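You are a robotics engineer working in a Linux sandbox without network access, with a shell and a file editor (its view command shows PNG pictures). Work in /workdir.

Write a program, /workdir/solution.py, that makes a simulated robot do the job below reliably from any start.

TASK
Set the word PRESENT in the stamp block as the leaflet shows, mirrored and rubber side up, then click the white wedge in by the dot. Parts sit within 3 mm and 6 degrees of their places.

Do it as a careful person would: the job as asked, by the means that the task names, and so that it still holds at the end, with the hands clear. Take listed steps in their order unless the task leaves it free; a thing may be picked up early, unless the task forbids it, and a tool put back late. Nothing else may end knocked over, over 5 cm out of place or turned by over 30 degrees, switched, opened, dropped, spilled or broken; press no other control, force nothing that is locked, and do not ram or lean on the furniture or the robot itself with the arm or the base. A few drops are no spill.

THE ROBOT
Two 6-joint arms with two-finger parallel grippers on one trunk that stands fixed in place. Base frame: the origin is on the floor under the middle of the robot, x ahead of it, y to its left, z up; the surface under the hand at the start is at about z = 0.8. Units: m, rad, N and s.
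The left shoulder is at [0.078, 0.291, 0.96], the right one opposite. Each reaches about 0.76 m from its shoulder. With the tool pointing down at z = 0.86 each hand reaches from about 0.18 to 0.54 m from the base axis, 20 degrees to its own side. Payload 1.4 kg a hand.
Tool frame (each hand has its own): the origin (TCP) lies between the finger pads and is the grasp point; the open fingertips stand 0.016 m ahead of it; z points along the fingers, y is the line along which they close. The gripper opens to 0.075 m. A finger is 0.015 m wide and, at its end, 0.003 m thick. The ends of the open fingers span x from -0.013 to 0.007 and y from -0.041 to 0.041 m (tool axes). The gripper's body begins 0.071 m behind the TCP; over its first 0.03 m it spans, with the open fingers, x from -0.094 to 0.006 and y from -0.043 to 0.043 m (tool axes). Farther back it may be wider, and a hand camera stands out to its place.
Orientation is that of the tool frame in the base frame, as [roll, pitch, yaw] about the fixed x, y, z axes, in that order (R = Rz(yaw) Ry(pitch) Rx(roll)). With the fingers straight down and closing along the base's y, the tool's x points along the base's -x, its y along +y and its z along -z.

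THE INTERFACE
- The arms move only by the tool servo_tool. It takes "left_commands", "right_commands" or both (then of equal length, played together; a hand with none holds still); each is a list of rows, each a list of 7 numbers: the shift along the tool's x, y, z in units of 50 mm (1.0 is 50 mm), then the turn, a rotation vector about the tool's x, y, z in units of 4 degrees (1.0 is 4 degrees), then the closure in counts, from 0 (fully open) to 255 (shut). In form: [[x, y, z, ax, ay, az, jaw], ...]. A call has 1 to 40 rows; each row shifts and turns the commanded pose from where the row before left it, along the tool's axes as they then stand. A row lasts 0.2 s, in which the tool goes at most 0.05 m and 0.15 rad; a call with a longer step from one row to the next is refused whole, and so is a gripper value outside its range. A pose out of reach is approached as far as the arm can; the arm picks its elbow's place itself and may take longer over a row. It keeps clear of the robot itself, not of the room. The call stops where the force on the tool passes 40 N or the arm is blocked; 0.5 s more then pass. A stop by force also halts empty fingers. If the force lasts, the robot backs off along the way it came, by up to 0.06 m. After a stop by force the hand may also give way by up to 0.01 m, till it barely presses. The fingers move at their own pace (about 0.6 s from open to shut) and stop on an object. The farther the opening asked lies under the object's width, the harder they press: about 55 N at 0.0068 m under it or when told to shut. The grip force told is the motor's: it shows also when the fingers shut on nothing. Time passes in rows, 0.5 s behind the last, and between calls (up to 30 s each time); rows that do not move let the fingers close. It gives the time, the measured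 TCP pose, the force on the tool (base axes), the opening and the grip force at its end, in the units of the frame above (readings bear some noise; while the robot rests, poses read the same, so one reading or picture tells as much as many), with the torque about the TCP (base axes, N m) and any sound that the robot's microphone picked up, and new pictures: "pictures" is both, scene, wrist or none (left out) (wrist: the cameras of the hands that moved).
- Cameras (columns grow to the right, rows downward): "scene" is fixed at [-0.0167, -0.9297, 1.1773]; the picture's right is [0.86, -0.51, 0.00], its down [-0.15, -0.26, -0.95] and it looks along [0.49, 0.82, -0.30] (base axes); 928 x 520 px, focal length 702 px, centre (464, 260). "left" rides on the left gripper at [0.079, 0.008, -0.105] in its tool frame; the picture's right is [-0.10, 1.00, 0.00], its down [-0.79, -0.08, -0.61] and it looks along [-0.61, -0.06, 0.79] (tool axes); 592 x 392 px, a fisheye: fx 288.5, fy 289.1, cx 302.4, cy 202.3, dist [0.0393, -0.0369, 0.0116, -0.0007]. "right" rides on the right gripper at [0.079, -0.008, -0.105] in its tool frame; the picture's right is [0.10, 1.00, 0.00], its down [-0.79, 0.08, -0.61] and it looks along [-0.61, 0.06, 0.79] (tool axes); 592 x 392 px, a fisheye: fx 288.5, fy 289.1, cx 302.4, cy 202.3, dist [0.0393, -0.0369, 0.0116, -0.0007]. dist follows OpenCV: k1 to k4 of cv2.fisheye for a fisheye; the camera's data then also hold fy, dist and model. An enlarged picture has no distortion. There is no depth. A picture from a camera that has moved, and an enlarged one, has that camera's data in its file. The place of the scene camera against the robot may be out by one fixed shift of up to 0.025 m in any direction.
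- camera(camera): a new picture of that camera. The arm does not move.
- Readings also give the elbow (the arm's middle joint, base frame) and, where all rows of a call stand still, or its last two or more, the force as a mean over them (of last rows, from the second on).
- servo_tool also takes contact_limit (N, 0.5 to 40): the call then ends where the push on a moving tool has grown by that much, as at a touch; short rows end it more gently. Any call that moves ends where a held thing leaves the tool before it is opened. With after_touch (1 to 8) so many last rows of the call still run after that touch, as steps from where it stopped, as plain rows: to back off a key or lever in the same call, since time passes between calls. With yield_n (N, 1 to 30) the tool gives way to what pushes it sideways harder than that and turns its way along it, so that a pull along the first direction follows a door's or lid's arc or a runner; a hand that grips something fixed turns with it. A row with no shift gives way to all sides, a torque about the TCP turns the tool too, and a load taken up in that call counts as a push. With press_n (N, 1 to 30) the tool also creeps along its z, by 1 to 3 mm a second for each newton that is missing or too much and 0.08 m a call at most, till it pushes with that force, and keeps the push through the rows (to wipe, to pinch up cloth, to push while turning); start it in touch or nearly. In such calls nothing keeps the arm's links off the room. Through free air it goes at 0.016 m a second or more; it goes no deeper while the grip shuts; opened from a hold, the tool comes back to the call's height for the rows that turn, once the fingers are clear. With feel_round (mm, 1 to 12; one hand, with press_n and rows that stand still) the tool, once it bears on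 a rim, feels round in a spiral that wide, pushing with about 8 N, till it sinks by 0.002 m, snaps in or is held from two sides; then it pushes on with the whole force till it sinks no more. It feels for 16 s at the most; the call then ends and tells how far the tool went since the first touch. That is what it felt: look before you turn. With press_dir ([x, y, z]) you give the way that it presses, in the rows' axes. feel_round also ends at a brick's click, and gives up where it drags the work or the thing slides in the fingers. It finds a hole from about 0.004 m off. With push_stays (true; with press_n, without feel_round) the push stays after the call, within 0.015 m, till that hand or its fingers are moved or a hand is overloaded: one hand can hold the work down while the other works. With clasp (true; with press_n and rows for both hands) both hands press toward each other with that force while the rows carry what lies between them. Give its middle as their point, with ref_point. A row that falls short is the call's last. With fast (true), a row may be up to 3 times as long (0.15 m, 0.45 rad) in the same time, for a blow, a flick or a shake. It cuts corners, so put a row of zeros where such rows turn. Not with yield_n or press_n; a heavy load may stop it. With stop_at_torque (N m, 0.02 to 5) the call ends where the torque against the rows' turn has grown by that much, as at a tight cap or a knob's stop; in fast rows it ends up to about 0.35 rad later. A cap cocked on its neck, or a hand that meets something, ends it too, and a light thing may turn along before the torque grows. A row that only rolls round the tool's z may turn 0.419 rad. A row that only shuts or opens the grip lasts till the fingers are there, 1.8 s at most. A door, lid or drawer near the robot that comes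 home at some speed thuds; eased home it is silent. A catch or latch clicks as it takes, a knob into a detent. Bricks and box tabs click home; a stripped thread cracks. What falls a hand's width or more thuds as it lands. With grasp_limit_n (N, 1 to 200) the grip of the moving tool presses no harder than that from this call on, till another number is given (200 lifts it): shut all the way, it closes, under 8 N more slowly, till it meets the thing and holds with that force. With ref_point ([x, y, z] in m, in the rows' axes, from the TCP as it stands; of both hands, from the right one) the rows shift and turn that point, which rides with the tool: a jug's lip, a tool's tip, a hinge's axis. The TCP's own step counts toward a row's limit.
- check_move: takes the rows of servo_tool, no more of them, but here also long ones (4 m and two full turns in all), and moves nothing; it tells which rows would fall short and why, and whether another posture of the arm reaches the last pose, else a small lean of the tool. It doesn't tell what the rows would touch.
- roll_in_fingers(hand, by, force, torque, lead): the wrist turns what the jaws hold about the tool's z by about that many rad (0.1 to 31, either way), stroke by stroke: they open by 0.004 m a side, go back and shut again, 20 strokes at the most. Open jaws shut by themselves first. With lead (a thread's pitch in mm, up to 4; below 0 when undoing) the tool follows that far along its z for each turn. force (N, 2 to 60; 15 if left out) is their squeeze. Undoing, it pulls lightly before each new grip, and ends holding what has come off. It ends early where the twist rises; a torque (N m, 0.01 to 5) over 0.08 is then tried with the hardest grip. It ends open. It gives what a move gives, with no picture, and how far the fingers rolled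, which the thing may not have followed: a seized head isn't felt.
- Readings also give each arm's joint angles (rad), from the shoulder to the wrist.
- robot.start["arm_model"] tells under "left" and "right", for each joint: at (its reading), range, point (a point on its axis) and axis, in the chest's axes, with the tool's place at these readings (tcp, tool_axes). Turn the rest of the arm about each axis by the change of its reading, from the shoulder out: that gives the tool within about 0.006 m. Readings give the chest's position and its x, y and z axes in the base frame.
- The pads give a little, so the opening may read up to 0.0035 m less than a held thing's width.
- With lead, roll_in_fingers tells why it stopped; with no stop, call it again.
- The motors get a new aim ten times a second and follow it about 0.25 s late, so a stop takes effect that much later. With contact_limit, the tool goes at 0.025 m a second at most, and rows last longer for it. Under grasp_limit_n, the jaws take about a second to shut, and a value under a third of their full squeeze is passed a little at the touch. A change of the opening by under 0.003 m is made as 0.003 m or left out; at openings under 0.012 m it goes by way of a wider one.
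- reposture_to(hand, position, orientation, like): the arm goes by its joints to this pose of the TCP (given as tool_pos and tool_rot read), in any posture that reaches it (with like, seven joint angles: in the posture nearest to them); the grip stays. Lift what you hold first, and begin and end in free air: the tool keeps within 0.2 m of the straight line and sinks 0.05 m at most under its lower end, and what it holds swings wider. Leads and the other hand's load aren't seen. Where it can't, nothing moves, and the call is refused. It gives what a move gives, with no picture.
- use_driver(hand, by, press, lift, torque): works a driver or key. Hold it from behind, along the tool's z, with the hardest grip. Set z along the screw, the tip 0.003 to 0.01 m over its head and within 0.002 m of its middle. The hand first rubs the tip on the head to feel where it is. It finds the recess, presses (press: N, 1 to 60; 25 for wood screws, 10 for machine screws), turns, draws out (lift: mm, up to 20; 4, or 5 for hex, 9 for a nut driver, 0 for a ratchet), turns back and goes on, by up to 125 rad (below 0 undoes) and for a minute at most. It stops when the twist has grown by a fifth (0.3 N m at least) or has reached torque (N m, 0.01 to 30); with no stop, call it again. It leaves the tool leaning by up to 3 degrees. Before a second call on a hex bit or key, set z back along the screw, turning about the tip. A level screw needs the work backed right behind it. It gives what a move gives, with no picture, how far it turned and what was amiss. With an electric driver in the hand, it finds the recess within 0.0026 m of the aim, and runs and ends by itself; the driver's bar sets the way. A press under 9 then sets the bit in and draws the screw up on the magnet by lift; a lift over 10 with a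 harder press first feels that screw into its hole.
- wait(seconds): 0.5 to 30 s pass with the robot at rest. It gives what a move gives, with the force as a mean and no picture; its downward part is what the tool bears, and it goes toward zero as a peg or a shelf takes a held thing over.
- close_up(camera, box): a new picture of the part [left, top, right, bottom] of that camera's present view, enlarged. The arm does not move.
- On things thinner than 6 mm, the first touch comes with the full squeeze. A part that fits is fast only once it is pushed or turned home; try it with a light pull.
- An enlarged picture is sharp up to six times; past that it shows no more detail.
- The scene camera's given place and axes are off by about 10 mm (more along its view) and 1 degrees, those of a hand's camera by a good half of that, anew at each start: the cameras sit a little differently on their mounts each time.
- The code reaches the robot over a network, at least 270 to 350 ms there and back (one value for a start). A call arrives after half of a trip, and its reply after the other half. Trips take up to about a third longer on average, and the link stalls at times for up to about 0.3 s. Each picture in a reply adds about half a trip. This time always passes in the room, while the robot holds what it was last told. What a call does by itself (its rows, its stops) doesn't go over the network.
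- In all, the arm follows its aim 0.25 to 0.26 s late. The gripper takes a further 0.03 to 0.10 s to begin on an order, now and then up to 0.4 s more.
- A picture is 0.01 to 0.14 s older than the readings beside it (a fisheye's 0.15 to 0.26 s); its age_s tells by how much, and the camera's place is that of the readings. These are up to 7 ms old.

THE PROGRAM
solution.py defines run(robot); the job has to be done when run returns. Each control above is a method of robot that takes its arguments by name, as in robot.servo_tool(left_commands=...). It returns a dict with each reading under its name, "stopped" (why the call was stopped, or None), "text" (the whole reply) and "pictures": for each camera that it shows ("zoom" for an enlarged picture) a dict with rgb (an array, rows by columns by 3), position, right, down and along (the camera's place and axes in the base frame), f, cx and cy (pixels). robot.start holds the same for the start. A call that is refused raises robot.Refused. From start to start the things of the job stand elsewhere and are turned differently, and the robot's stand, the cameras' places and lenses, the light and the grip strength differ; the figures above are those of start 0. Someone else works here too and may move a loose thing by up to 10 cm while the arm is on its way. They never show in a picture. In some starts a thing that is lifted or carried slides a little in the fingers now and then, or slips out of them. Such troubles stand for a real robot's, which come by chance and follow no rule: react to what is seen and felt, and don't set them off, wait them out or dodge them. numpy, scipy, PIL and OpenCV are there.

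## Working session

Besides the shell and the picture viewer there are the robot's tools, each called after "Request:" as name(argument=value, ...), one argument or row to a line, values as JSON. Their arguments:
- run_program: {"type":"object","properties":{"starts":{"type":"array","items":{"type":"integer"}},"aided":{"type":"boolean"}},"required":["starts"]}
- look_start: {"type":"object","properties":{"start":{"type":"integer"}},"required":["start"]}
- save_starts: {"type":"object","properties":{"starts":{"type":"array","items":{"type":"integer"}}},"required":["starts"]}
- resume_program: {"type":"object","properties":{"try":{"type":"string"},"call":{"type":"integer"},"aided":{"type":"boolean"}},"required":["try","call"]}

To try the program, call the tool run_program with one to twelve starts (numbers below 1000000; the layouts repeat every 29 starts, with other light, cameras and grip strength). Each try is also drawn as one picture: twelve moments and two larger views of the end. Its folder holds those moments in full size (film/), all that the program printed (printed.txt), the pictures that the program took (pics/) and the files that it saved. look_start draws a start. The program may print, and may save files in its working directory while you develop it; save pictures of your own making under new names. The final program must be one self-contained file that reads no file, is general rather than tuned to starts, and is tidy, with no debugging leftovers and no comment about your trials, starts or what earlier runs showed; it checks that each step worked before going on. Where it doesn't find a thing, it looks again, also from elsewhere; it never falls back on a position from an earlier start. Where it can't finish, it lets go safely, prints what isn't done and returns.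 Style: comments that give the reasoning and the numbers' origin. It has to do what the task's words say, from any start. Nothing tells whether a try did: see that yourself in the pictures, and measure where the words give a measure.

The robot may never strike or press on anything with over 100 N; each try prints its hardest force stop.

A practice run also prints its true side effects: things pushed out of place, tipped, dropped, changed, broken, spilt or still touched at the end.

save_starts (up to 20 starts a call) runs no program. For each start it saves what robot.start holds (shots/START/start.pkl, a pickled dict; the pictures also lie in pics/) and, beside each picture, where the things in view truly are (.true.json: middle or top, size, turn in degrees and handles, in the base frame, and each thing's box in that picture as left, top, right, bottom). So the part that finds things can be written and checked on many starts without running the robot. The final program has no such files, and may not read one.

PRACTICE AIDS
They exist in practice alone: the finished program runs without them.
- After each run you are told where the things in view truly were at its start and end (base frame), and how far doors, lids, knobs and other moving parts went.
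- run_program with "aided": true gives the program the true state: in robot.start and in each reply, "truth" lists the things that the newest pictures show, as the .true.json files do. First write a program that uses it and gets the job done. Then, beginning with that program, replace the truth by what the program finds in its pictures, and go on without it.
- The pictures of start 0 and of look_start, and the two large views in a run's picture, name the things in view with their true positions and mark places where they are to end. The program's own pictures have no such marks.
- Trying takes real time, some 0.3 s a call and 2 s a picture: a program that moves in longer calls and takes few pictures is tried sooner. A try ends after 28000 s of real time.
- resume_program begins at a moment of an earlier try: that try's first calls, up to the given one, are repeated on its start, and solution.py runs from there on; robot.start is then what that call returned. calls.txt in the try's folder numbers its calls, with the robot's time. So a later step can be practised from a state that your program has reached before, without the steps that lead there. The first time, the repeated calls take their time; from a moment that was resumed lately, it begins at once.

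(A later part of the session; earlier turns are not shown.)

```bash
cd /workdir && sed -n 330,520p src/9_job.py; cat build.py devlog.py rec.py
```

```text
        part, held = hand.load
        T = part.settled(T @ inv(before) @ held)   # a slip in the fingers must not turn the hand
        hand.straight(T @ inv(held))
        hand.settle(T @ inv(held), (0.004, 0.004, 0.001), tries=2)
        self.let_go()

    def recover(self):
        """Frees the hand: what it still holds goes down where there is room."""
        hand = self.hand
        for attempt in range(6):
            try:
                if hand.load and hand.is_empty():
                    hand.load[0].lost, hand.load = True, None
                if not hand.load:
                    return self.let_go()
                hand.rise(0.025)
                self.check_load()
                (part, held), room = hand.load, self.room()
                tips = Rotation.from_rotvec(np.outer(rad([0, 90, -90]), hand.tool[:3, 1])).as_matrix()
                faces = np.array([flattened(pose(R) @ hand.tool @ held)[:3, :3] for R in tips])
                R = (rot(2, rad(np.arange(0, 360, 15)))[:, None] @ faces).reshape(-1, 1, 3, 3)
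                poses = part.settled(pose(R, free_places(room)).reshape(-1, 4, 4))
                costs = hand.strain(poses @ inv(held), room, hand.opening + 0.01) + poses[:, 2, 2] * -0.5
                return self.put_down(poses[np.argsort(costs)[3 * attempt]])
            except Setback as setback:
                log("RECOVER", setback)
        raise Setback("the hand could not be freed")

    # ----- The slot

    def place_of(self, part):
        """The y of a part's middle in the finished row."""
        widths = [2 * other.half[0] for other in self.word[:self.word.index(part)]]
        return SLOT_Y - sum(widths) - part.half[0]

    def entry_of(self, part):
        """The y at which a part goes in: a little short of the row, or midway in what is left."""
        end = min([SLOT_Y] + [other.pose[1, 3] - other.half[0] for other in self.word if other.seated])
        return end - part.half[0] - min(INSERT_GAP, (end + SLOT_Y) / 2 - part.half[0])

    def stands_in_row(self, part):
        """Whether the part stands in the slot the right way round, near enough for the next to
        push it home. The wedge need not be down yet."""
        x, y, z = part.pose[:3, 3]
        upright = min(difference(part, part.pose, pose(goal[:3, :3], part.pose[:3, 3])) for goal in slot_poses(part, 0))
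        return upright < 0.003 and abs(x) < 0.003 and z < part.half[2] - 0.003 and y > self.place_of(part) - 0.005

    def seat(self, part):
        """Notes that the part is in the row, and has pushed the earlier ones along."""
        part.seated = True
        short = np.clip(self.place_of(part) - part.pose[1, 3] - 0.002, 0, None)
        for other in self.word[:self.word.index(part) + 1]:
            if other.colour:
                y = max(self.place_of(other) - short, -1 if other is part else other.pose[1, 3])
                other.pose = pose(rot(2, -np.pi / 2), (0, y, SLOT_Z + other.half[2]))

    def insert(self, goal):
        """Lowers the held part into the slot at goal, and slides a stamp up to the row."""
        hand, part = self.hand, self.hand.load[0]

        def tool(T):
            return T @ inv(hand.load[1])

        def foot(T):
            return apply(T, [-part.half[2] * UP])[0]

        self.carry(pose(p=(INSERT_DEPTH + 0.022) * UP) @ goal)
        self.check_load()
        over = pose(p=(INSERT_DEPTH + 0.003) * UP) @ goal
        hand.straight(tool(pose(p=0.016 * UP) @ over))
        for attempt in range(3):
            hand.straight(tool(over))
            for _ in range(4):
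                hand.settle(tool(over), (0.0006, 0.0012, 0.0015), foot(hand.load[1]), tries=3)
                T = self.check_load()
                miss, turn = foot(T) - foot(over), untwist(T @ inv(over))[3:]
                log("over", (miss * 1e3).round(1), np.degrees(turn).round(1))
                # The slot has 0.6 mm of play a side, and a stamp's foot a chamfer of 1.2 mm.
                if (np.abs(miss) < (0.0009, 0.002, 0.003)).all() and norm(turn) < rad(2.5):
                    break
            hand.straight(tool(goal), 0.004)
            hand.settle(tool(goal), (0.01, 0.01, 0.0015), foot(hand.load[1]), tries=2)
            T = self.check_load()
            log("down", ((foot(T) - foot(goal)) * 1e3).round(1), np.degrees(untwist(T @ inv(goal))[3:]).round(1), hand.reply[hand.side + "_force"])
            if foot(T)[2] < -0.003:
                break
        else:
            raise Setback(f"the {part.name} does not go into the slot")
        for push in (0.002, 0.0045, 0.007) * bool(part.colour):
            end = pose(goal[:3, :3], (0, self.place_of(part) + push, goal[2, 3]))
            hand.straight(tool(end), 0.004)
            lag = end[1, 3] - (hand.tool @ hand.load[1])[1, 3]
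            log("slid", push, "lag %.1f" % (lag * 1e3), hand.reply[hand.side + "_force"])
            if lag > 0.002:                        # more than in free air: it has met the row
                break
        y = min((hand.tool @ hand.load[1])[1, 3], self.place_of(part))
        self.let_go()
        part.pose = pose(goal[:3, :3], (0, y, SLOT_Z + part.half[2]))
        for hand in self.hands:
            hand.doubt_base()

    def check_seat(self, part):
        """Looks, from where the hand has let go, whether the part stands as it was put."""
        zoom, solids = self.hand.enlarge(self.look(), part.pose[:3, 3], 0.07), self.solids(part)
        starts = [pose(p=(0, shift, 0)) @ part.pose for shift in (0, -0.003, 0.003)]
        prior = firmness((0.001, 0.01, 0.0005 if part.colour else 0.003, 0.01, 0.01, 0.03))
        poses = [fit_part([zoom], part, start, lambda _: start, prior, solids) for start in starts]
        score, T = max(((merit([zoom], part, T, solids), T) for T in poses), key=lambda pair: pair[0])
        rival = max((other for other, A in locate([zoom], part, T[:3, 3], 10, solids) if difference(part, A, T) > 0.006), default=0)
        log("seat", part.name, "%.2f rival %.2f" % (score, rival), describe(T, part), show(zoom, part, T))
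        part.pose = T
        return score > max(SURE, rival) and self.stands_in_row(part)

    def set_part(self, part):
        tried = []
        for _ in range(14):
            try:
                self.inspect(part)
                if self.stands_in_row(part):
                    return self.seat(part)
                plan = Plan(self.hands, part, self.entry_of(part), [self.room(part, hand) for hand in self.hands], tried)
                log("plan", part.name, "%.2f" % plan.cost, plan.hand.side, plan.turn[:, 1], "tilt %.0f" % tilt_of(plan.tool()[:3, :3]))
                if not np.isfinite(plan.cost):
                    raise Setback(f"no grasp reaches the {part.name}")
                tried.append((plan.hand, plan.tool()[:3, :3]))
                self.use(plan.hand)
                self.pick(plan)
                tried.clear()
                cost, direct, T = plan.destination(self.hand.load[1], self.room())
                log("destination", "%.2f" % cost, direct, describe(T), "tilt %.0f" % tilt_of((T @ inv(self.hand.load[1]))[:3, :3]))
                if not np.isfinite(cost):
                    raise Setback(f"the {part.name} sits badly in the fingers")
                if not direct:
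                    self.put_down(T)
                    continue
                self.insert(T)
                if self.check_seat(part):
                    return self.seat(part)
            except Setback as setback:
                log("SETBACK", setback)
                self.recover()
        raise Setback(f"the {part.name} could not be set")

    def press_wedge(self):
        wedge = self.wedge
        options = []
        for hand in self.hands:
            R = attitude(*grid(np.arange(-180, 180, 15), (0, -5, 5), [0]).T[:2])
            top = np.array([0, self.place_of(wedge) - 0.0015, SLOT_Z + 2 * wedge.half[2]])
            tools = pose(R, top - R @ [0, 0, 0.016])
            costs = hand.strain(tools, self.room(wedge, hand), 0.0) + 0.7 * (hand is not self.hand) + np.abs(tilt_of(R)) / 20
            options.append((costs.min(), hand, tools[costs.argmin()]))
        cost, hand, tool = min(options, key=lambda option: option[0])
        log("press", cost, hand.side, describe(tool))
        self.use(hand)
        hand.jaw = 0.0
        hand.travel(hand.solve(pose(p=0.025 * UP) @ tool), self.room())
        self.look()
        hand.straight(pose(p=0.008 * UP) @ tool)
        self.look()
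        hand.settle(pose(p=0.008 * UP) @ tool, (0.001, 0.001, 0.002))
        for force in (6, 14, 22, 30):
            hand.send([hand.command] * 12, press_n=force)
            log("pressed", force, apply(hand.tool, [[0, 0, 0.016]])[0] * 1e3, hand.reply[hand.side + "_force"], hand.reply["text"].split("chest axes")[1][50:])
            hand.picture()
            log(describe(wedge.pose, wedge))
            if "click" in hand.reply["text"]:
                break
        hand.rest()
        hand.jaw = 0.0
        hand.rise(0.04)
        hand.set_jaw(0.04)
        self.check_seat(wedge)

    def do(self):
        self.survey()
        for part in self.word:
            self.set_part(part)
        self.press_wedge()
        self.hand.travel(self.hand.home, self.room())


def run(robot):
    Job(robot).do()
import glob,sys,re
s='\n\n'.join(open(f).read().rstrip('\n')+'\n' for f in sorted(glob.glob('/workdir/src/*.py')))
open('/workdir/sol.py','w').write(s+'\nfrom devlog import log,describe,show\n')
def strip(s):
    out=[];depth=0
    for l in s.split('\n'):
        if depth or l.lstrip().startswith('log('):
            depth+=l.count('(')-l.count(')'); continue
        out.append(l)
    return '\n'.join(out)
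if 'final' in sys.argv: open('/workdir/solution.py','w').write(strip(s))
if 'dev' in sys.argv:
    open('/workdir/solution.py','w').write(s+"\nimport sys\nsys.path.insert(0,'/workdir')\nfrom devlog import log,describe,show\nimport rec,devlog\ndevlog.S=globals()\nrun=rec.wrap(run)\n")
import numpy as np,cv2,os,rec
np.set_printoptions(precision=3,suppress=True,linewidth=200)
S=None; N=[0]; QUIET=[False]; DIR=['dbg']
def sol():
    if S: return S
    import sol; return vars(sol)
def log(*a):
    if not QUIET[0]: print('[%d %.0f]'%(rec.NOW[0],rec.NOW[1]),*a)
def describe(T,part=None):
    yaw,tilt=np.degrees(np.arctan2(T[1,0],T[0,0])),np.degrees(np.arccos(T[2,2].clip(-1,1)))
    s='(%.1f %.1f %.1f) yaw %.0f tilt %.0f'%(*(T[:3,3]*1e3),yaw,tilt)
    if part is not None and rec.TRUE.get('B') is not None:
        B,by=rec.TRUE['B']; a=np.radians(-90-by); R=np.array([[np.cos(a),-np.sin(a),0],[np.sin(a),np.cos(a),0],[0,0,1]])
        tt=[(R@(np.array(t['centre'])-B),t) for t in rec.TRUE['all'] if t['name'].startswith(part.colour+' letter' if part.colour else 'locking')]
        if tt:
            c,t=min(tt,key=lambda p:np.linalg.norm(p[0]-T[:3,3])); s+=' ERR %s dyaw %.0f ttilt %d'%(((T[:3,3]-c)*1e3).round(1),(yaw-t['yaw']-np.degrees(a)+180)%360-180,t['tilt'])
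    return s
def show(V,part,T,size=.028,px=280):
    if QUIET[0]: return ''
    s=sol(); c=V.pixels(T[None,:3,3])[0]; r=V.scale(T[:3,3])*size*1e3; k=px/2/r
    im=cv2.warpAffine(V.rgb,np.array([[k,0,px/2-k*c[0]],[0,k,px/2-k*c[1]]]),(px,px),flags=cv2.INTER_CUBIC).clip(0,255).astype(np.uint8)[:,:,::-1].copy()
    for u in V.pixels(s['apply'](T,part.edges[s['shown_edges'](V,part,T,[])[0],:3])): cv2.circle(im,tuple(int(a*16) for a in (u-c)*k+px/2),16,(255,0,255),-1,cv2.LINE_AA,4)
    F=s['FIXTURE']; P=F.edges[np.isin(F.names,('slot','rim')),:3]
    for u in V.pixels(P[V.sees(P,F.solids)]): cv2.circle(im,tuple(int(a*16) for a in np.clip((u-c)*k+px/2,-99,999)),14,(0,255,0),-1,cv2.LINE_AA,4)
    os.makedirs(DIR[0],exist_ok=True)
    import sys,pickle; fr=sys._getframe(1); J=fr.f_locals.get('self')
    with open(DIR[0]+'/cases.pkl','ab') as f: pickle.dump(dict(n=rec.NOW[0],kind=fr.f_code.co_name,name=part.name,colour=part.colour,T=T,pose=V.pose,fingers=V.fingers,board=V.board_colour,tool=J.hand.tool,side=J.hand.side,held=J.hand.load and J.hand.load[1],prior=part.pose,solids=J.solids(part),base=J.hand.base),f)
    cv2.imwrite('%s/%04d.jpg'%(DIR[0],rec.NOW[0]),im); return ''
"""dev wrapper: logs every call+reply (pictures by file reference) and redirects prints to log.txt"""
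import pickle,sys,os,glob,time,numpy as np,cv2,traceback
NOW=[0,0.]; TRUE={}; LIMIT=[1300]
STD=('stopped','text','t','truth','pictures','taken')
def note(r):
    if 'truth' in r and r.get('pictures'):
        TRUE['all']=r['truth']
        for t in r['truth']:
            if t['name']=='stamp block': TRUE['B']=(np.array(t['centre'])+[0,0,.012],t['yaw'])
    odd={k:v for k,v in r.items() if k not in STD and not k.startswith(('left_','right_','chest')) and 'times; it' not in k and 'joints allow' not in k}
    if odd or r.get('stopped'): print('[%d] ODD'%NOW[0],r.get('stopped'),odd)
class Rec:
    def __init__(s,robot):
        s._r=robot; s.start=robot.start; s.Refused=robot.Refused; s._f=open('rec.pkl','wb'); s._n=0; s.n=0
        s._dump('start',{},robot.start)
    def _dump(s,name,kw,r):
        r=dict(r); pics={}
        for k,p in r.get('pictures',{}).items():
            p=dict(p); p['rgb']=cv2.imencode('.png',p['rgb'],[cv2.IMWRITE_PNG_COMPRESSION,1])[1]; pics[k]=p
        r['pictures']=pics
        pickle.dump((name,kw,r),s._f); s._f.flush()
    def note(s,**kw): pickle.dump(('note',kw,{'pictures':{}}),s._f)
    def __getattr__(s,name):
        f=getattr(s._r,name)
        def g(**kw):
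            s.n+=1
            try: r=f(**kw)
            except s.Refused as e:
                s._dump(name,kw,{'refused':str(e)}); print('REFUSED',name,e); raise
            NOW[0]=s.n; NOW[1]=r.get('t',NOW[1]); s._dump(name,kw,r); note(r)
            if NOW[1]>LIMIT[0]: raise RuntimeError('dev time limit')
            return r
        return g
def load(d):
    out=[]
    with open(d+'/rec.pkl','rb') as f:
        while True:
            try: out.append(pickle.load(f))
            except Exception: break
    return out
def decode(r):
    r=dict(r); r['pictures']={k:dict(p,rgb=cv2.imdecode(p['rgb'],1)) for k,p in r['pictures'].items()}; return r
def wrap(fn):
    def run(robot):
        out=sys.stdout; sys.stdout=open('log.txt','w',buffering=1); t=time.time(); c=time.process_time()
        try: fn(Rec(robot))
        except Exception: traceback.print_exc(file=sys.stdout); print(traceback.format_exc()[-600:],file=out)
        finally:
            print('real %.0f s, cpu %.0f s, %d MB'%(time.time()-t,time.process_time()-c,__import__('resource').getrusage(0).ru_maxrss/1e3)); sys.stdout.close(); sys.stdout=out
            print(''.join(open('log.txt').readlines()[-2:])[-300:])
    return run

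class Replay:
    """plays a recorded try back to the program"""
    class Refused(Exception): pass
    class End(BaseException): pass
    def __init__(s,d,stop=10**9):
        s.L=[x for x in load(d) if x[0]!='note']; s.start=decode(s.L[0][2]); s.n=0; s.stop=stop
    def __getattr__(s,name):
        def g(**kw):
            s.n+=1
            if s.n>=len(s.L) or s.n>s.stop: raise s.End('end')
            n,k,r=s.L[s.n]
            if n!=name: raise s.End('diverged at %d: %s for %s'%(s.n,name,n))
            if 'refused' in r: raise s.Refused(r['refused'])
            NOW[0]=s.n; NOW[1]=r.get('t',NOW[1]); note(r); return decode(r)
        return g
```

Request:
run_program(
  starts=[0,1,2,5,12,18,20,21],
  aided=true,
)

```text
start 0: the program ran to its end; ended at 212 s after 152 calls; force stops 0; side effects: none; picture: runs/010_start0/film.png
truly, at the start (base frame, m): orange letter stamp middle [0.482, -0.13, 0.821], turned 176.0 degrees; blue letter stamp middle [0.534, -0.205, 0.816], turned 43.0 degrees; red letter stamp middle [0.408, -0.021, 0.821], turned 11.0 degrees; green letter stamp middle [0.41, -0.218, 0.811], turned 17.0 degrees; red letter stamp middle [0.563, 0.217, 0.821], turned 88.0 degrees; yellow letter stamp middle [0.422, 0.089, 0.821], turned -71.0 degrees; teal letter stamp middle [0.47, 0.175, 0.821], turned -97.0 degrees; locking wedge middle [0.549, -0.081, 0.816], turned -162.0 degrees; stamp leaflet middle [0.479, -0.461, 0.933], turned -98.0 degrees; purple letter stamp middle [0.415, 0.23, 0.821], turned -78.0 degrees; pink letter stamp middle [0.413, 0.04, 0.821], turned -95.0 degrees; type board middle [0.475, 0.04, 0.808], turned -90.0 degrees; stamp block middle [0.505, 0.04, 0.821], turned -90.0 degrees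; round brush middle [0.44, -0.735, 0.804], turned 95.0 degrees; gesso jar lid middle [0.638, 0.252, 0.807], turned -90.0 degrees; gesso jar middle [0.688, 0.172, 0.843], turned -90.0 degrees
truly, at the end (base frame, m): orange letter stamp middle [0.505, 0.099, 0.835], turned -89.0 degrees; blue letter stamp middle [0.534, -0.205, 0.816], turned 43.0 degrees; red letter stamp middle [0.408, -0.021, 0.821], turned 11.0 degrees; green letter stamp middle [0.41, -0.218, 0.811], turned 17.0 degrees; red letter stamp middle [0.563, 0.217, 0.821], turned 88.0 degrees; yellow letter stamp middle [0.422, 0.089, 0.821], turned -71.0 degrees; teal letter stamp middle [0.47, 0.175, 0.821], turned -97.0 degrees; locking wedge middle [0.549, -0.081, 0.816], turned -162.0 degrees; felt pen cap middle [0.666, -0.17, 0.806], turned -6.0 degrees; felt pen middle [0.659, -0.223, 0.806], turned -6.0 degrees; stamp block middle [0.505, 0.04, 0.821], turned -90.0 degrees; type board middle [0.475, 0.04, 0.808], turned -90.0 degrees; pink letter stamp middle [0.413, 0.04, 0.821], turned -95.0 degrees; bottom masking tape strip middle [0.759, -0.233, 0.81], its own corners [[0.747, -0.141, 0.81], [0.749, -0.325, 0.81], [0.772, -0.325, 0.81], [0.769, -0.141, 0.81]], 100% lying open; purple letter stamp middle [0.415, 0.23, 0.821], turned -78.0 degrees; stamp leaflet middle [0.479, -0.461, 0.933], turned -98.0 degrees
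Traceback (most recent call last):
  File "/workdir/rec.py", line 46, in run
    try: fn(Rec(robot))
         ~~^^^^^^^^^^^^
  File "solution.py", line 1938, in run
    Job(robot).do()
    ~~~~~~~~~~~~~^^
  File "solution.py", line 1932, in do
    self.set_part(part)
    ~~~~~~~~~~~~~^^^^^^
  File "solution.py", line 1896, in set_part
    raise Setback(f"the {part.name} could not be set")
<run_path>.Setback: the N could not be set

<run_path>.Setback: the N could not be set
real 395 s, cpu 36 s, 372 MB

start 1: the program ran to its end; ended at 707 s after 479 calls; force stops 0; side effects: none; picture: runs/010_start1/film.png
truly, at the start (base frame, m): orange letter stamp middle [0.451, -0.181, 0.821], turned -172.0 degrees; blue letter stamp middle [0.578, -0.277, 0.821], turned -116.0 degrees; red letter stamp middle [0.385, -0.104, 0.821], turned -167.0 degrees; green letter stamp middle [0.35, -0.328, 0.812], turned 126.0 degrees; red letter stamp middle [0.507, 0.122, 0.821], turned -78.0 degrees; yellow letter stamp middle [0.435, -0.005, 0.821], turned 60.0 degrees; teal letter stamp middle [0.455, 0.038, 0.821], turned -82.0 degrees; locking wedge middle [0.597, -0.205, 0.81], turned -2.0 degrees; purple letter stamp middle [0.415, 0.13, 0.821], turned -78.0 degrees; stamp leaflet middle [0.484, -0.567, 0.933], turned -92.0 degrees; pink letter stamp middle [0.413, -0.06, 0.821], turned -95.0 degrees; type board middle [0.475, -0.06, 0.808], turned -90.0 degrees; stamp block middle [0.505, -0.06, 0.821], turned -90.0 degrees; gesso jar lid middle [0.638, 0.152, 0.807], turned -90.0 degrees
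truly, at the end (base frame, m): orange letter stamp middle [0.506, -0.001, 0.835], turned -90.0 degrees; blue letter stamp middle [0.506, -0.02, 0.835], turned -90.0 degrees; red letter stamp middle [0.506, -0.057, 0.835], turned -90.0 degrees; green letter stamp middle [0.506, -0.04, 0.835], turned -91.0 degrees; red letter stamp middle [0.507, 0.122, 0.821], turned -78.0 degrees; yellow letter stamp middle [0.506, -0.075, 0.835], turned -90.0 degrees; teal letter stamp middle [0.506, -0.095, 0.835], turned -90.0 degrees; locking wedge middle [0.506, -0.122, 0.833], turned 90.0 degrees; purple letter stamp middle [0.415, 0.13, 0.821], turned -78.0 degrees; stamp leaflet middle [0.484, -0.567, 0.933], turned -92.0 degrees; pink letter stamp middle [0.414, -0.06, 0.821], turned -95.0 degrees; type board middle [0.476, -0.06, 0.808], turned -90.0 degrees; stamp block middle [0.506, -0.06, 0.821], turned -90.0 degrees
truly, parts that move: journal cover turns from 0 (shut) to 180 (open) degrees: 180 at the start, 180 to 180 on the way, 180 at the end
[479] ODD None {'stops so far': 1}
real 1257 s, cpu 93 s, 371 MB

start 2: the program ran to its end; ended at 827 s after 488 calls; force stops 0; side effects: none; picture: runs/010_start2/film.png
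truly, at the start (base frame, m): orange letter stamp middle [0.468, -0.229, 0.821], turned -62.0 degrees; blue letter stamp middle [0.46, -0.318, 0.811], turned -10.0 degrees; red letter stamp middle [0.423, -0.094, 0.821], turned -72.0 degrees; green letter stamp middle [0.378, -0.303, 0.812], turned -28.0 degrees; red letter stamp middle [0.488, 0.14, 0.821], turned -19.0 degrees; yellow letter stamp middle [0.431, -0.014, 0.821], turned -49.0 degrees; teal letter stamp middle [0.452, 0.075, 0.821], turned 31.0 degrees; locking wedge middle [0.589, -0.206, 0.813], turned -2.0 degrees; pink letter stamp middle [0.413, -0.06, 0.821], turned -95.0 degrees; purple letter stamp middle [0.415, 0.13, 0.821], turned -78.0 degrees; type board middle [0.475, -0.06, 0.808], turned -90.0 degrees; stamp block middle [0.505, -0.06, 0.821], turned -90.0 degrees; gesso jar lid middle [0.638, 0.152, 0.807], turned -90.0 degrees
truly, at the end (base frame, m): orange letter stamp middle [0.505, -0.004, 0.835], turned -90.0 degrees; blue letter stamp middle [0.392, -0.251, 0.819], turned 0.0 degrees; red letter stamp middle [0.423, -0.094, 0.821], turned -72.0 degrees; green letter stamp middle [0.378, -0.303, 0.812], turned -28.0 degrees; red letter stamp middle [0.488, 0.14, 0.821], turned -19.0 degrees; yellow letter stamp middle [0.431, -0.014, 0.821], turned -49.0 degrees; teal letter stamp middle [0.452, 0.075, 0.821], turned 31.0 degrees; locking wedge middle [0.589, -0.206, 0.812], turned 0.0 degrees; pink letter stamp middle [0.413, -0.06, 0.821], turned -95.0 degrees; type board middle [0.475, -0.06, 0.808], turned -90.0 degrees; stamp block middle [0.505, -0.06, 0.821], turned -90.0 degrees; felt pen cap middle [0.666, -0.27, 0.806], turned -6.0 degrees; felt pen middle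 [0.659, -0.323, 0.806], turned -6.0 degrees; stamp leaflet middle [0.5, -0.55, 0.933], turned -89.0 degrees; purple letter stamp middle [0.415, 0.13, 0.821], turned -78.0 degrees; bottom masking tape strip middle [0.759, -0.333, 0.81], its own corners [[0.747, -0.241, 0.81], [0.749, -0.425, 0.81], [0.772, -0.425, 0.81], [0.769, -0.241, 0.81]], 100% lying open
truly, parts that move: journal cover turns from 0 (shut) to 180 (open) degrees: 180 at the start, 180 to 180 on the way, 180 at the end
Traceback (most recent call last):
  File "/workdir/rec.py", line 46, in run
    try: fn(Rec(robot))
         ~~^^^^^^^^^^^^
  File "solution.py", line 1938, in run
    Job(robot).do()
    ~~~~~~~~~~~~~^^
  File "solution.py", line 1932, in do
    self.set_part(part)
    ~~~~~~~~~~~~~^^^^^^
  File "solution.py", line 1896, in set_part
    raise Setback(f"the {part.name} could not be set")
<run_path>.Setback: the N could not be set

<run_path>.Setback: the N could not be set
real 1275 s, cpu 130 s, 371 MB

start 5: the program ran to its end; ended at 1070 s after 825 calls; force stops 0; side effects: none; picture: runs/010_start5/film.png
truly, at the start (base frame, m): orange letter stamp middle [0.41, -0.263, 0.821], turned 43.0 degrees; blue letter stamp middle [0.505, -0.335, 0.821], turned 0.0 degrees; red letter stamp middle [0.342, -0.164, 0.821], turned 5.0 degrees; green letter stamp middle [0.464, -0.338, 0.821], turned 15.0 degrees; red letter stamp middle [0.44, 0.107, 0.821], turned 82.0 degrees; yellow letter stamp middle [0.342, -0.035, 0.821], turned 156.0 degrees; teal letter stamp middle [0.404, 0.033, 0.821], turned -56.0 degrees; locking wedge middle [0.51, -0.198, 0.816], turned -75.0 degrees; stamp leaflet middle [0.437, -0.587, 0.933], turned -88.0 degrees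; purple letter stamp middle [0.365, 0.08, 0.821], turned -78.0 degrees; index card middle [0.55, 0.51, 0.801], turned -88.0 degrees; gesso jar lid middle [0.588, 0.102, 0.807], turned -90.0 degrees
truly, at the end (base frame, m): orange letter stamp middle [0.456, -0.05, 0.835], turned -90.0 degrees; blue letter stamp middle [0.456, -0.069, 0.835], turned 90.0 degrees; red letter stamp middle [0.456, -0.119, 0.835], turned -90.0 degrees; green letter stamp middle [0.456, -0.103, 0.835], turned -90.0 degrees; red letter stamp middle [0.456, -0.088, 0.835], turned -90.0 degrees; yellow letter stamp middle [0.456, -0.136, 0.835], turned -90.0 degrees; teal letter stamp middle [0.456, -0.154, 0.835], turned -90.0 degrees; locking wedge middle [0.456, -0.171, 0.833], turned -90.0 degrees; pink letter stamp middle [0.363, -0.11, 0.821], turned -95.0 degrees; purple letter stamp middle [0.365, 0.08, 0.821], turned -78.0 degrees; stamp leaflet middle [0.437, -0.587, 0.933], turned -88.0 degrees; type board middle [0.425, -0.11, 0.808], turned -90.0 degrees; stamp block middle [0.456, -0.109, 0.821], turned -90.0 degrees; index card middle [0.55, 0.51, 0.801], turned -88.0 degrees; felt pen middle [0.609, -0.373, 0.806], turned -6.0 degrees; felt pen cap middle [0.616, -0.32, 0.806], turned -6.0 degrees
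truly, parts that move: journal cover turns from 0 (shut) to 180 (open) degrees: 180 at the start, 180 to 180 on the way, 180 at the end
[823 1063] seat wedge 0.77 rival 0.74 (0.2 -61.0 1.0) yaw -90 tilt 0 ERR [0.2 1.  1. ] dyaw 0 ttilt 0 
real 2040 s, cpu 132 s, 371 MB

start 12: the program ran to its end; ended at 740 s after 474 calls; force stops 0; side effects: none; picture: runs/010_start12/film.png
truly, at the start (base frame, m): orange letter stamp middle [0.452, -0.054, 0.821], turned 179.0 degrees; blue letter stamp middle [0.512, -0.083, 0.821], turned -124.0 degrees; red letter stamp middle [0.375, 0.022, 0.821], turned -11.0 degrees; green letter stamp middle [0.344, -0.154, 0.812], turned -98.0 degrees; red letter stamp middle [0.487, 0.233, 0.821], turned -73.0 degrees; yellow letter stamp middle [0.292, 0.163, 0.809], turned -15.0 degrees; teal letter stamp middle [0.393, 0.215, 0.821], turned -159.0 degrees; locking wedge middle [0.518, -0.024, 0.816], turned -38.0 degrees; stamp leaflet middle [0.427, -0.404, 0.933], turned -97.0 degrees; purple letter stamp middle [0.365, 0.28, 0.821], turned -78.0 degrees; pink letter stamp middle [0.363, 0.09, 0.821], turned -95.0 degrees; type board middle [0.425, 0.09, 0.808], turned -90.0 degrees; stamp block middle [0.455, 0.09, 0.821], turned -90.0 degrees; felt pen middle [0.609, -0.173, 0.806], turned -6.0 degrees; crumpled paper towel middle [0.633, -0.409, 0.818], its own corners [[0.614, -0.377, 0.804], [0.605, -0.425, 0.809], [0.67, -0.419, 0.804], [0.673, -0.389, 0.824]], 41% lying open; gesso jar lid middle [0.588, 0.302, 0.807], turned -90.0 degrees
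truly, at the end (base frame, m): orange letter stamp middle [0.455, 0.15, 0.835], turned -90.0 degrees; blue letter stamp middle [0.455, 0.131, 0.835], turned 90.0 degrees; red letter stamp middle [0.455, 0.112, 0.835], turned -90.0 degrees; green letter stamp middle [0.455, 0.097, 0.835], turned -90.0 degrees; red letter stamp middle [0.454, 0.081, 0.835], turned -90.0 degrees; yellow letter stamp middle [0.344, -0.111, 0.818], turned 180.0 degrees; teal letter stamp middle [0.393, 0.215, 0.821], turned -159.0 degrees; locking wedge middle [0.518, -0.024, 0.816], turned -38.0 degrees; pink letter stamp middle [0.363, 0.09, 0.821], turned -95.0 degrees; type board middle [0.425, 0.09, 0.808], turned -90.0 degrees; stamp block middle [0.455, 0.091, 0.821], turned -90.0 degrees; stamp leaflet middle [0.427, -0.404, 0.933], turned -97.0 degrees; felt pen cap middle [0.616, -0.12, 0.806], turned -6.0 degrees; felt pen middle [0.609, -0.173, 0.806], turned -6.0 degrees; bottom masking tape strip middle [0.709, -0.183, 0.81], its own corners [[0.697, -0.091, 0.81], [0.699, -0.275, 0.81], [0.722, -0.275, 0.81], [0.719, -0.091, 0.81]], 100% lying open; round brush middle [0.39, -0.685, 0.804], turned 95.0 degrees
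Traceback (most recent call last):
  File "/workdir/rec.py", line 46, in run
    try: fn(Rec(robot))
         ~~^^^^^^^^^^^^
  File "solution.py", line 1938, in run
    Job(robot).do()
    ~~~~~~~~~~~~~^^
  File "solution.py", line 1932, in do
    self.set_part(part)
    ~~~~~~~~~~~~~^^^^^^
  File "solution.py", line 1896, in set_part
    raise Setback(f"the {part.name} could not be set")
<run_path>.Setback: the R could not be set

<run_path>.Setback: the R could not be set
real 1244 s, cpu 115 s, 371 MB

start 18: the program ran to its end; ended at 170 s after 104 calls; force stops 0; side effects: none; picture: runs/010_start18/film.png
truly, at the start (base frame, m): orange letter stamp middle [0.487, -0.1, 0.821], turned 93.0 degrees; blue letter stamp middle [0.572, -0.172, 0.821], turned -84.0 degrees; red letter stamp middle [0.443, -0.038, 0.821], turned -20.0 degrees; green letter stamp middle [0.451, -0.18, 0.821], turned -146.0 degrees; red letter stamp middle [0.552, 0.23, 0.821], turned -160.0 degrees; yellow letter stamp middle [0.428, 0.113, 0.821], turned 151.0 degrees; teal letter stamp middle [0.493, 0.161, 0.821], turned 36.0 degrees; locking wedge middle [0.575, -0.059, 0.816], turned -15.0 degrees; stamp leaflet middle [0.493, -0.423, 0.933], turned -93.0 degrees; purple letter stamp middle [0.415, 0.23, 0.821], turned -78.0 degrees; pink letter stamp middle [0.413, 0.04, 0.821], turned -95.0 degrees; type board middle [0.475, 0.04, 0.808], turned -90.0 degrees; stamp block middle [0.505, 0.04, 0.821], turned -90.0 degrees; felt pen middle [0.659, -0.223, 0.806], turned -6.0 degrees; felt pen cap middle [0.666, -0.17, 0.806], turned -6.0 degrees; crumpled paper towel middle [0.683, -0.459, 0.818], its own corners [[0.664, -0.427, 0.804], [0.655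, -0.475, 0.809], [0.72, -0.469, 0.804], [0.723, -0.439, 0.824]], 41% lying open
truly, at the end (base frame, m): orange letter stamp middle [0.504, 0.098, 0.835], turned -89.0 degrees; blue letter stamp middle [0.572, -0.172, 0.821], turned -84.0 degrees; red letter stamp middle [0.443, -0.038, 0.821], turned -20.0 degrees; green letter stamp middle [0.451, -0.18, 0.821], turned -146.0 degrees; red letter stamp middle [0.552, 0.23, 0.821], turned -160.0 degrees; yellow letter stamp middle [0.428, 0.113, 0.821], turned 151.0 degrees; teal letter stamp middle [0.493, 0.161, 0.821], turned 36.0 degrees; locking wedge middle [0.575, -0.059, 0.816], turned -15.0 degrees; felt pen cap middle [0.666, -0.17, 0.806], turned -6.0 degrees; stamp block middle [0.505, 0.041, 0.821], turned -90.0 degrees; felt pen middle [0.659, -0.223, 0.806], turned -6.0 degrees; type board middle [0.475, 0.04, 0.808], turned -90.0 degrees; pink letter stamp middle [0.413, 0.04, 0.821], turned -95.0 degrees; bottom masking tape strip middle [0.759, -0.233, 0.81], its own corners [[0.747, -0.141, 0.81], [0.749, -0.325, 0.81], [0.772, -0.325, 0.81], [0.769, -0.141, 0.81]], 100% lying open; purple letter stamp middle [0.415, 0.23, 0.821], turned -78.0 degrees; stamp leaflet middle [0.493, -0.423, 0.933], turned -93.0 degrees
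Traceback (most recent call last):
  File "/workdir/rec.py", line 46, in run
    try: fn(Rec(robot))
         ~~^^^^^^^^^^^^
  File "solution.py", line 1938, in run
    Job(robot).do()
    ~~~~~~~~~~~~~^^
  File "solution.py", line 1932, in do
    self.set_part(part)
    ~~~~~~~~~~~~~^^^^^^
  File "solution.py", line 1896, in set_part
    raise Setback(f"the {part.name} could not be set")
<run_path>.Setback: the N could not be set

<run_path>.Setback: the N could not be set
real 295 s, cpu 26 s, 371 MB

start 20: the program ran to its end; ended at 372 s after 248 calls; force stops 0; side effects: none; picture: runs/010_start20/film.png
truly, at the start (base frame, m): orange letter stamp middle [0.445, -0.183, 0.821], turned -27.0 degrees; blue letter stamp middle [0.54, -0.268, 0.811], turned 20.0 degrees; red letter stamp middle [0.328, -0.07, 0.821], turned 38.0 degrees; green letter stamp middle [0.381, -0.266, 0.807], turned -46.0 degrees; red letter stamp middle [0.498, 0.18, 0.821], turned -132.0 degrees; yellow letter stamp middle [0.395, 0.058, 0.821], turned 107.0 degrees; teal letter stamp middle [0.439, 0.125, 0.821], turned -127.0 degrees; locking wedge middle [0.506, -0.115, 0.816], turned -13.0 degrees; felt pen middle [0.609, -0.273, 0.806], turned -6.0 degrees; felt pen cap middle [0.616, -0.22, 0.806], turned -6.0 degrees; bottom masking tape strip middle [0.709, -0.283, 0.81], its own corners [[0.697, -0.191, 0.81], [0.699, -0.375, 0.81], [0.722, -0.375, 0.81], [0.719, -0.191, 0.81]], 100% lying open; purple letter stamp middle [0.365, 0.18, 0.821], turned -78.0 degrees; stamp leaflet middle [0.401, -0.523, 0.933], turned -93.0 degrees; pink letter stamp middle [0.363, -0.01, 0.821], turned -95.0 degrees; crumpled paper towel middle [0.633, -0.509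, 0.818], its own corners [[0.614, -0.477, 0.804], [0.605, -0.525, 0.809], [0.67, -0.519, 0.804], [0.673, -0.489, 0.824]], 41% lying open; stamp block middle [0.455, -0.01, 0.821], turned -90.0 degrees
truly, at the end (base frame, m): orange letter stamp middle [0.455, 0.05, 0.835], turned -90.0 degrees; blue letter stamp middle [0.455, 0.031, 0.835], turned 90.0 degrees; red letter stamp middle [0.345, -0.14, 0.821], turned -89.0 degrees; green letter stamp middle [0.381, -0.266, 0.807], turned -46.0 degrees; red letter stamp middle [0.498, 0.18, 0.821], turned -132.0 degrees; yellow letter stamp middle [0.395, 0.058, 0.821], turned 107.0 degrees; teal letter stamp middle [0.439, 0.125, 0.821], turned -127.0 degrees; locking wedge middle [0.506, -0.114, 0.816], turned -12.0 degrees; pink letter stamp middle [0.363, -0.01, 0.821], turned -95.0 degrees; type board middle [0.425, -0.01, 0.808], turned -90.0 degrees; stamp block middle [0.455, -0.01, 0.821], turned -90.0 degrees; felt pen cap middle [0.616, -0.22, 0.806], turned -6.0 degrees; purple letter stamp middle [0.365, 0.18, 0.821], turned -78.0 degrees; felt pen middle [0.609, -0.273, 0.806], turned -6.0 degrees; gesso jar middle [0.638, 0.122, 0.843], turned -90.0 degrees; bottom masking tape strip middle [0.709, -0.283, 0.81], its own corners [[0.697, -0.191, 0.81], [0.699, -0.375, 0.81], [0.722, -0.375, 0.81], [0.719, -0.191, 0.81]], 100% lying open
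Traceback (most recent call last):
  File "/workdir/rec.py", line 46, in run
    try: fn(Rec(robot))
         ~~^^^^^^^^^^^^
  File "solution.py", line 1938, in run
    Job(robot).do()
    ~~~~~~~~~~~~~^^
  File "solution.py", line 1932, in do
    self.set_part(part)
    ~~~~~~~~~~~~~^^^^^^
  File "solution.py", line 1896, in set_part
    raise Setback(f"the {part.name} could not be set")
<run_path>.Setback: the E could not be set

<run_path>.Setback: the E could not be set
real 656 s, cpu 62 s, 371 MB

start 21: the program ran to its end; ended at 1077 s after 648 calls; force stops 0; side effects: none; picture: runs/010_start21/film.png
truly, at the start (base frame, m): orange letter stamp middle [0.382, -0.089, 0.821], turned -169.0 degrees; blue letter stamp middle [0.504, -0.214, 0.821], turned 119.0 degrees; red letter stamp middle [0.299, -0.05, 0.808], turned -170.0 degrees; green letter stamp middle [0.344, -0.215, 0.821], turned -2.0 degrees; red letter stamp middle [0.459, 0.218, 0.821], turned -64.0 degrees; yellow letter stamp middle [0.339, 0.08, 0.821], turned -141.0 degrees; teal letter stamp middle [0.419, 0.114, 0.821], turned -26.0 degrees; locking wedge middle [0.538, -0.139, 0.812], turned 6.0 degrees; felt pen middle [0.609, -0.273, 0.806], turned -6.0 degrees; felt pen cap middle [0.616, -0.22, 0.806], turned -6.0 degrees; purple letter stamp middle [0.365, 0.18, 0.821], turned -78.0 degrees; bottom masking tape strip middle [0.709, -0.283, 0.81], its own corners [[0.697, -0.191, 0.81], [0.699, -0.375, 0.81], [0.722, -0.375, 0.81], [0.719, -0.191, 0.81]], 100% lying open; stamp leaflet middle [0.402, -0.501, 0.933], turned -81.0 degrees; crumpled paper towel middle [0.633, -0.509, 0.818], its own corners [[0.614, -0.477, 0.804], [0.605, -0.525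, 0.809], [0.67, -0.519, 0.804], [0.673, -0.489, 0.824]], 41% lying open; pink letter stamp middle [0.363, -0.01, 0.821], turned -95.0 degrees; stamp block middle [0.455, -0.01, 0.821], turned -90.0 degrees
truly, at the end (base frame, m): orange letter stamp middle [0.454, 0.049, 0.835], turned -90.0 degrees; blue letter stamp middle [0.346, -0.138, 0.821], turned -90.0 degrees; red letter stamp middle [0.299, -0.05, 0.808], turned -170.0 degrees; green letter stamp middle [0.344, -0.215, 0.821], turned -2.0 degrees; red letter stamp middle [0.459, 0.218, 0.821], turned -64.0 degrees; yellow letter stamp middle [0.339, 0.08, 0.821], turned -141.0 degrees; teal letter stamp middle [0.419, 0.114, 0.821], turned -26.0 degrees; locking wedge middle [0.538, -0.139, 0.812], turned 6.0 degrees; pink letter stamp middle [0.363, -0.01, 0.821], turned -95.0 degrees; type board middle [0.425, -0.01, 0.808], turned -90.0 degrees; stamp block middle [0.455, -0.009, 0.821], turned -90.0 degrees; purple letter stamp middle [0.365, 0.18, 0.821], turned -78.0 degrees; felt pen cap middle [0.616, -0.22, 0.806], turned -6.0 degrees; felt pen middle [0.609, -0.273, 0.806], turned -6.0 degrees; stamp leaflet middle [0.402, -0.501, 0.933], turned -81.0 degrees; gesso jar middle [0.638, 0.122, 0.843], turned -90.0 degrees
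Traceback (most recent call last):
  File "/workdir/rec.py", line 46, in run
    try: fn(Rec(robot))
         ~~^^^^^^^^^^^^
  File "solution.py", line 1938, in run
    Job(robot).do()
    ~~~~~~~~~~~~~^^
  File "solution.py", line 1932, in do
    self.set_part(part)
    ~~~~~~~~~~~~~^^^^^^
  File "solution.py", line 1896, in set_part
    raise Setback(f"the {part.name} could not be set")
<run_path>.Setback: the N could not be set

<run_path>.Setback: the N could not be set
real 1659 s, cpu 113 s, 371 MB
```

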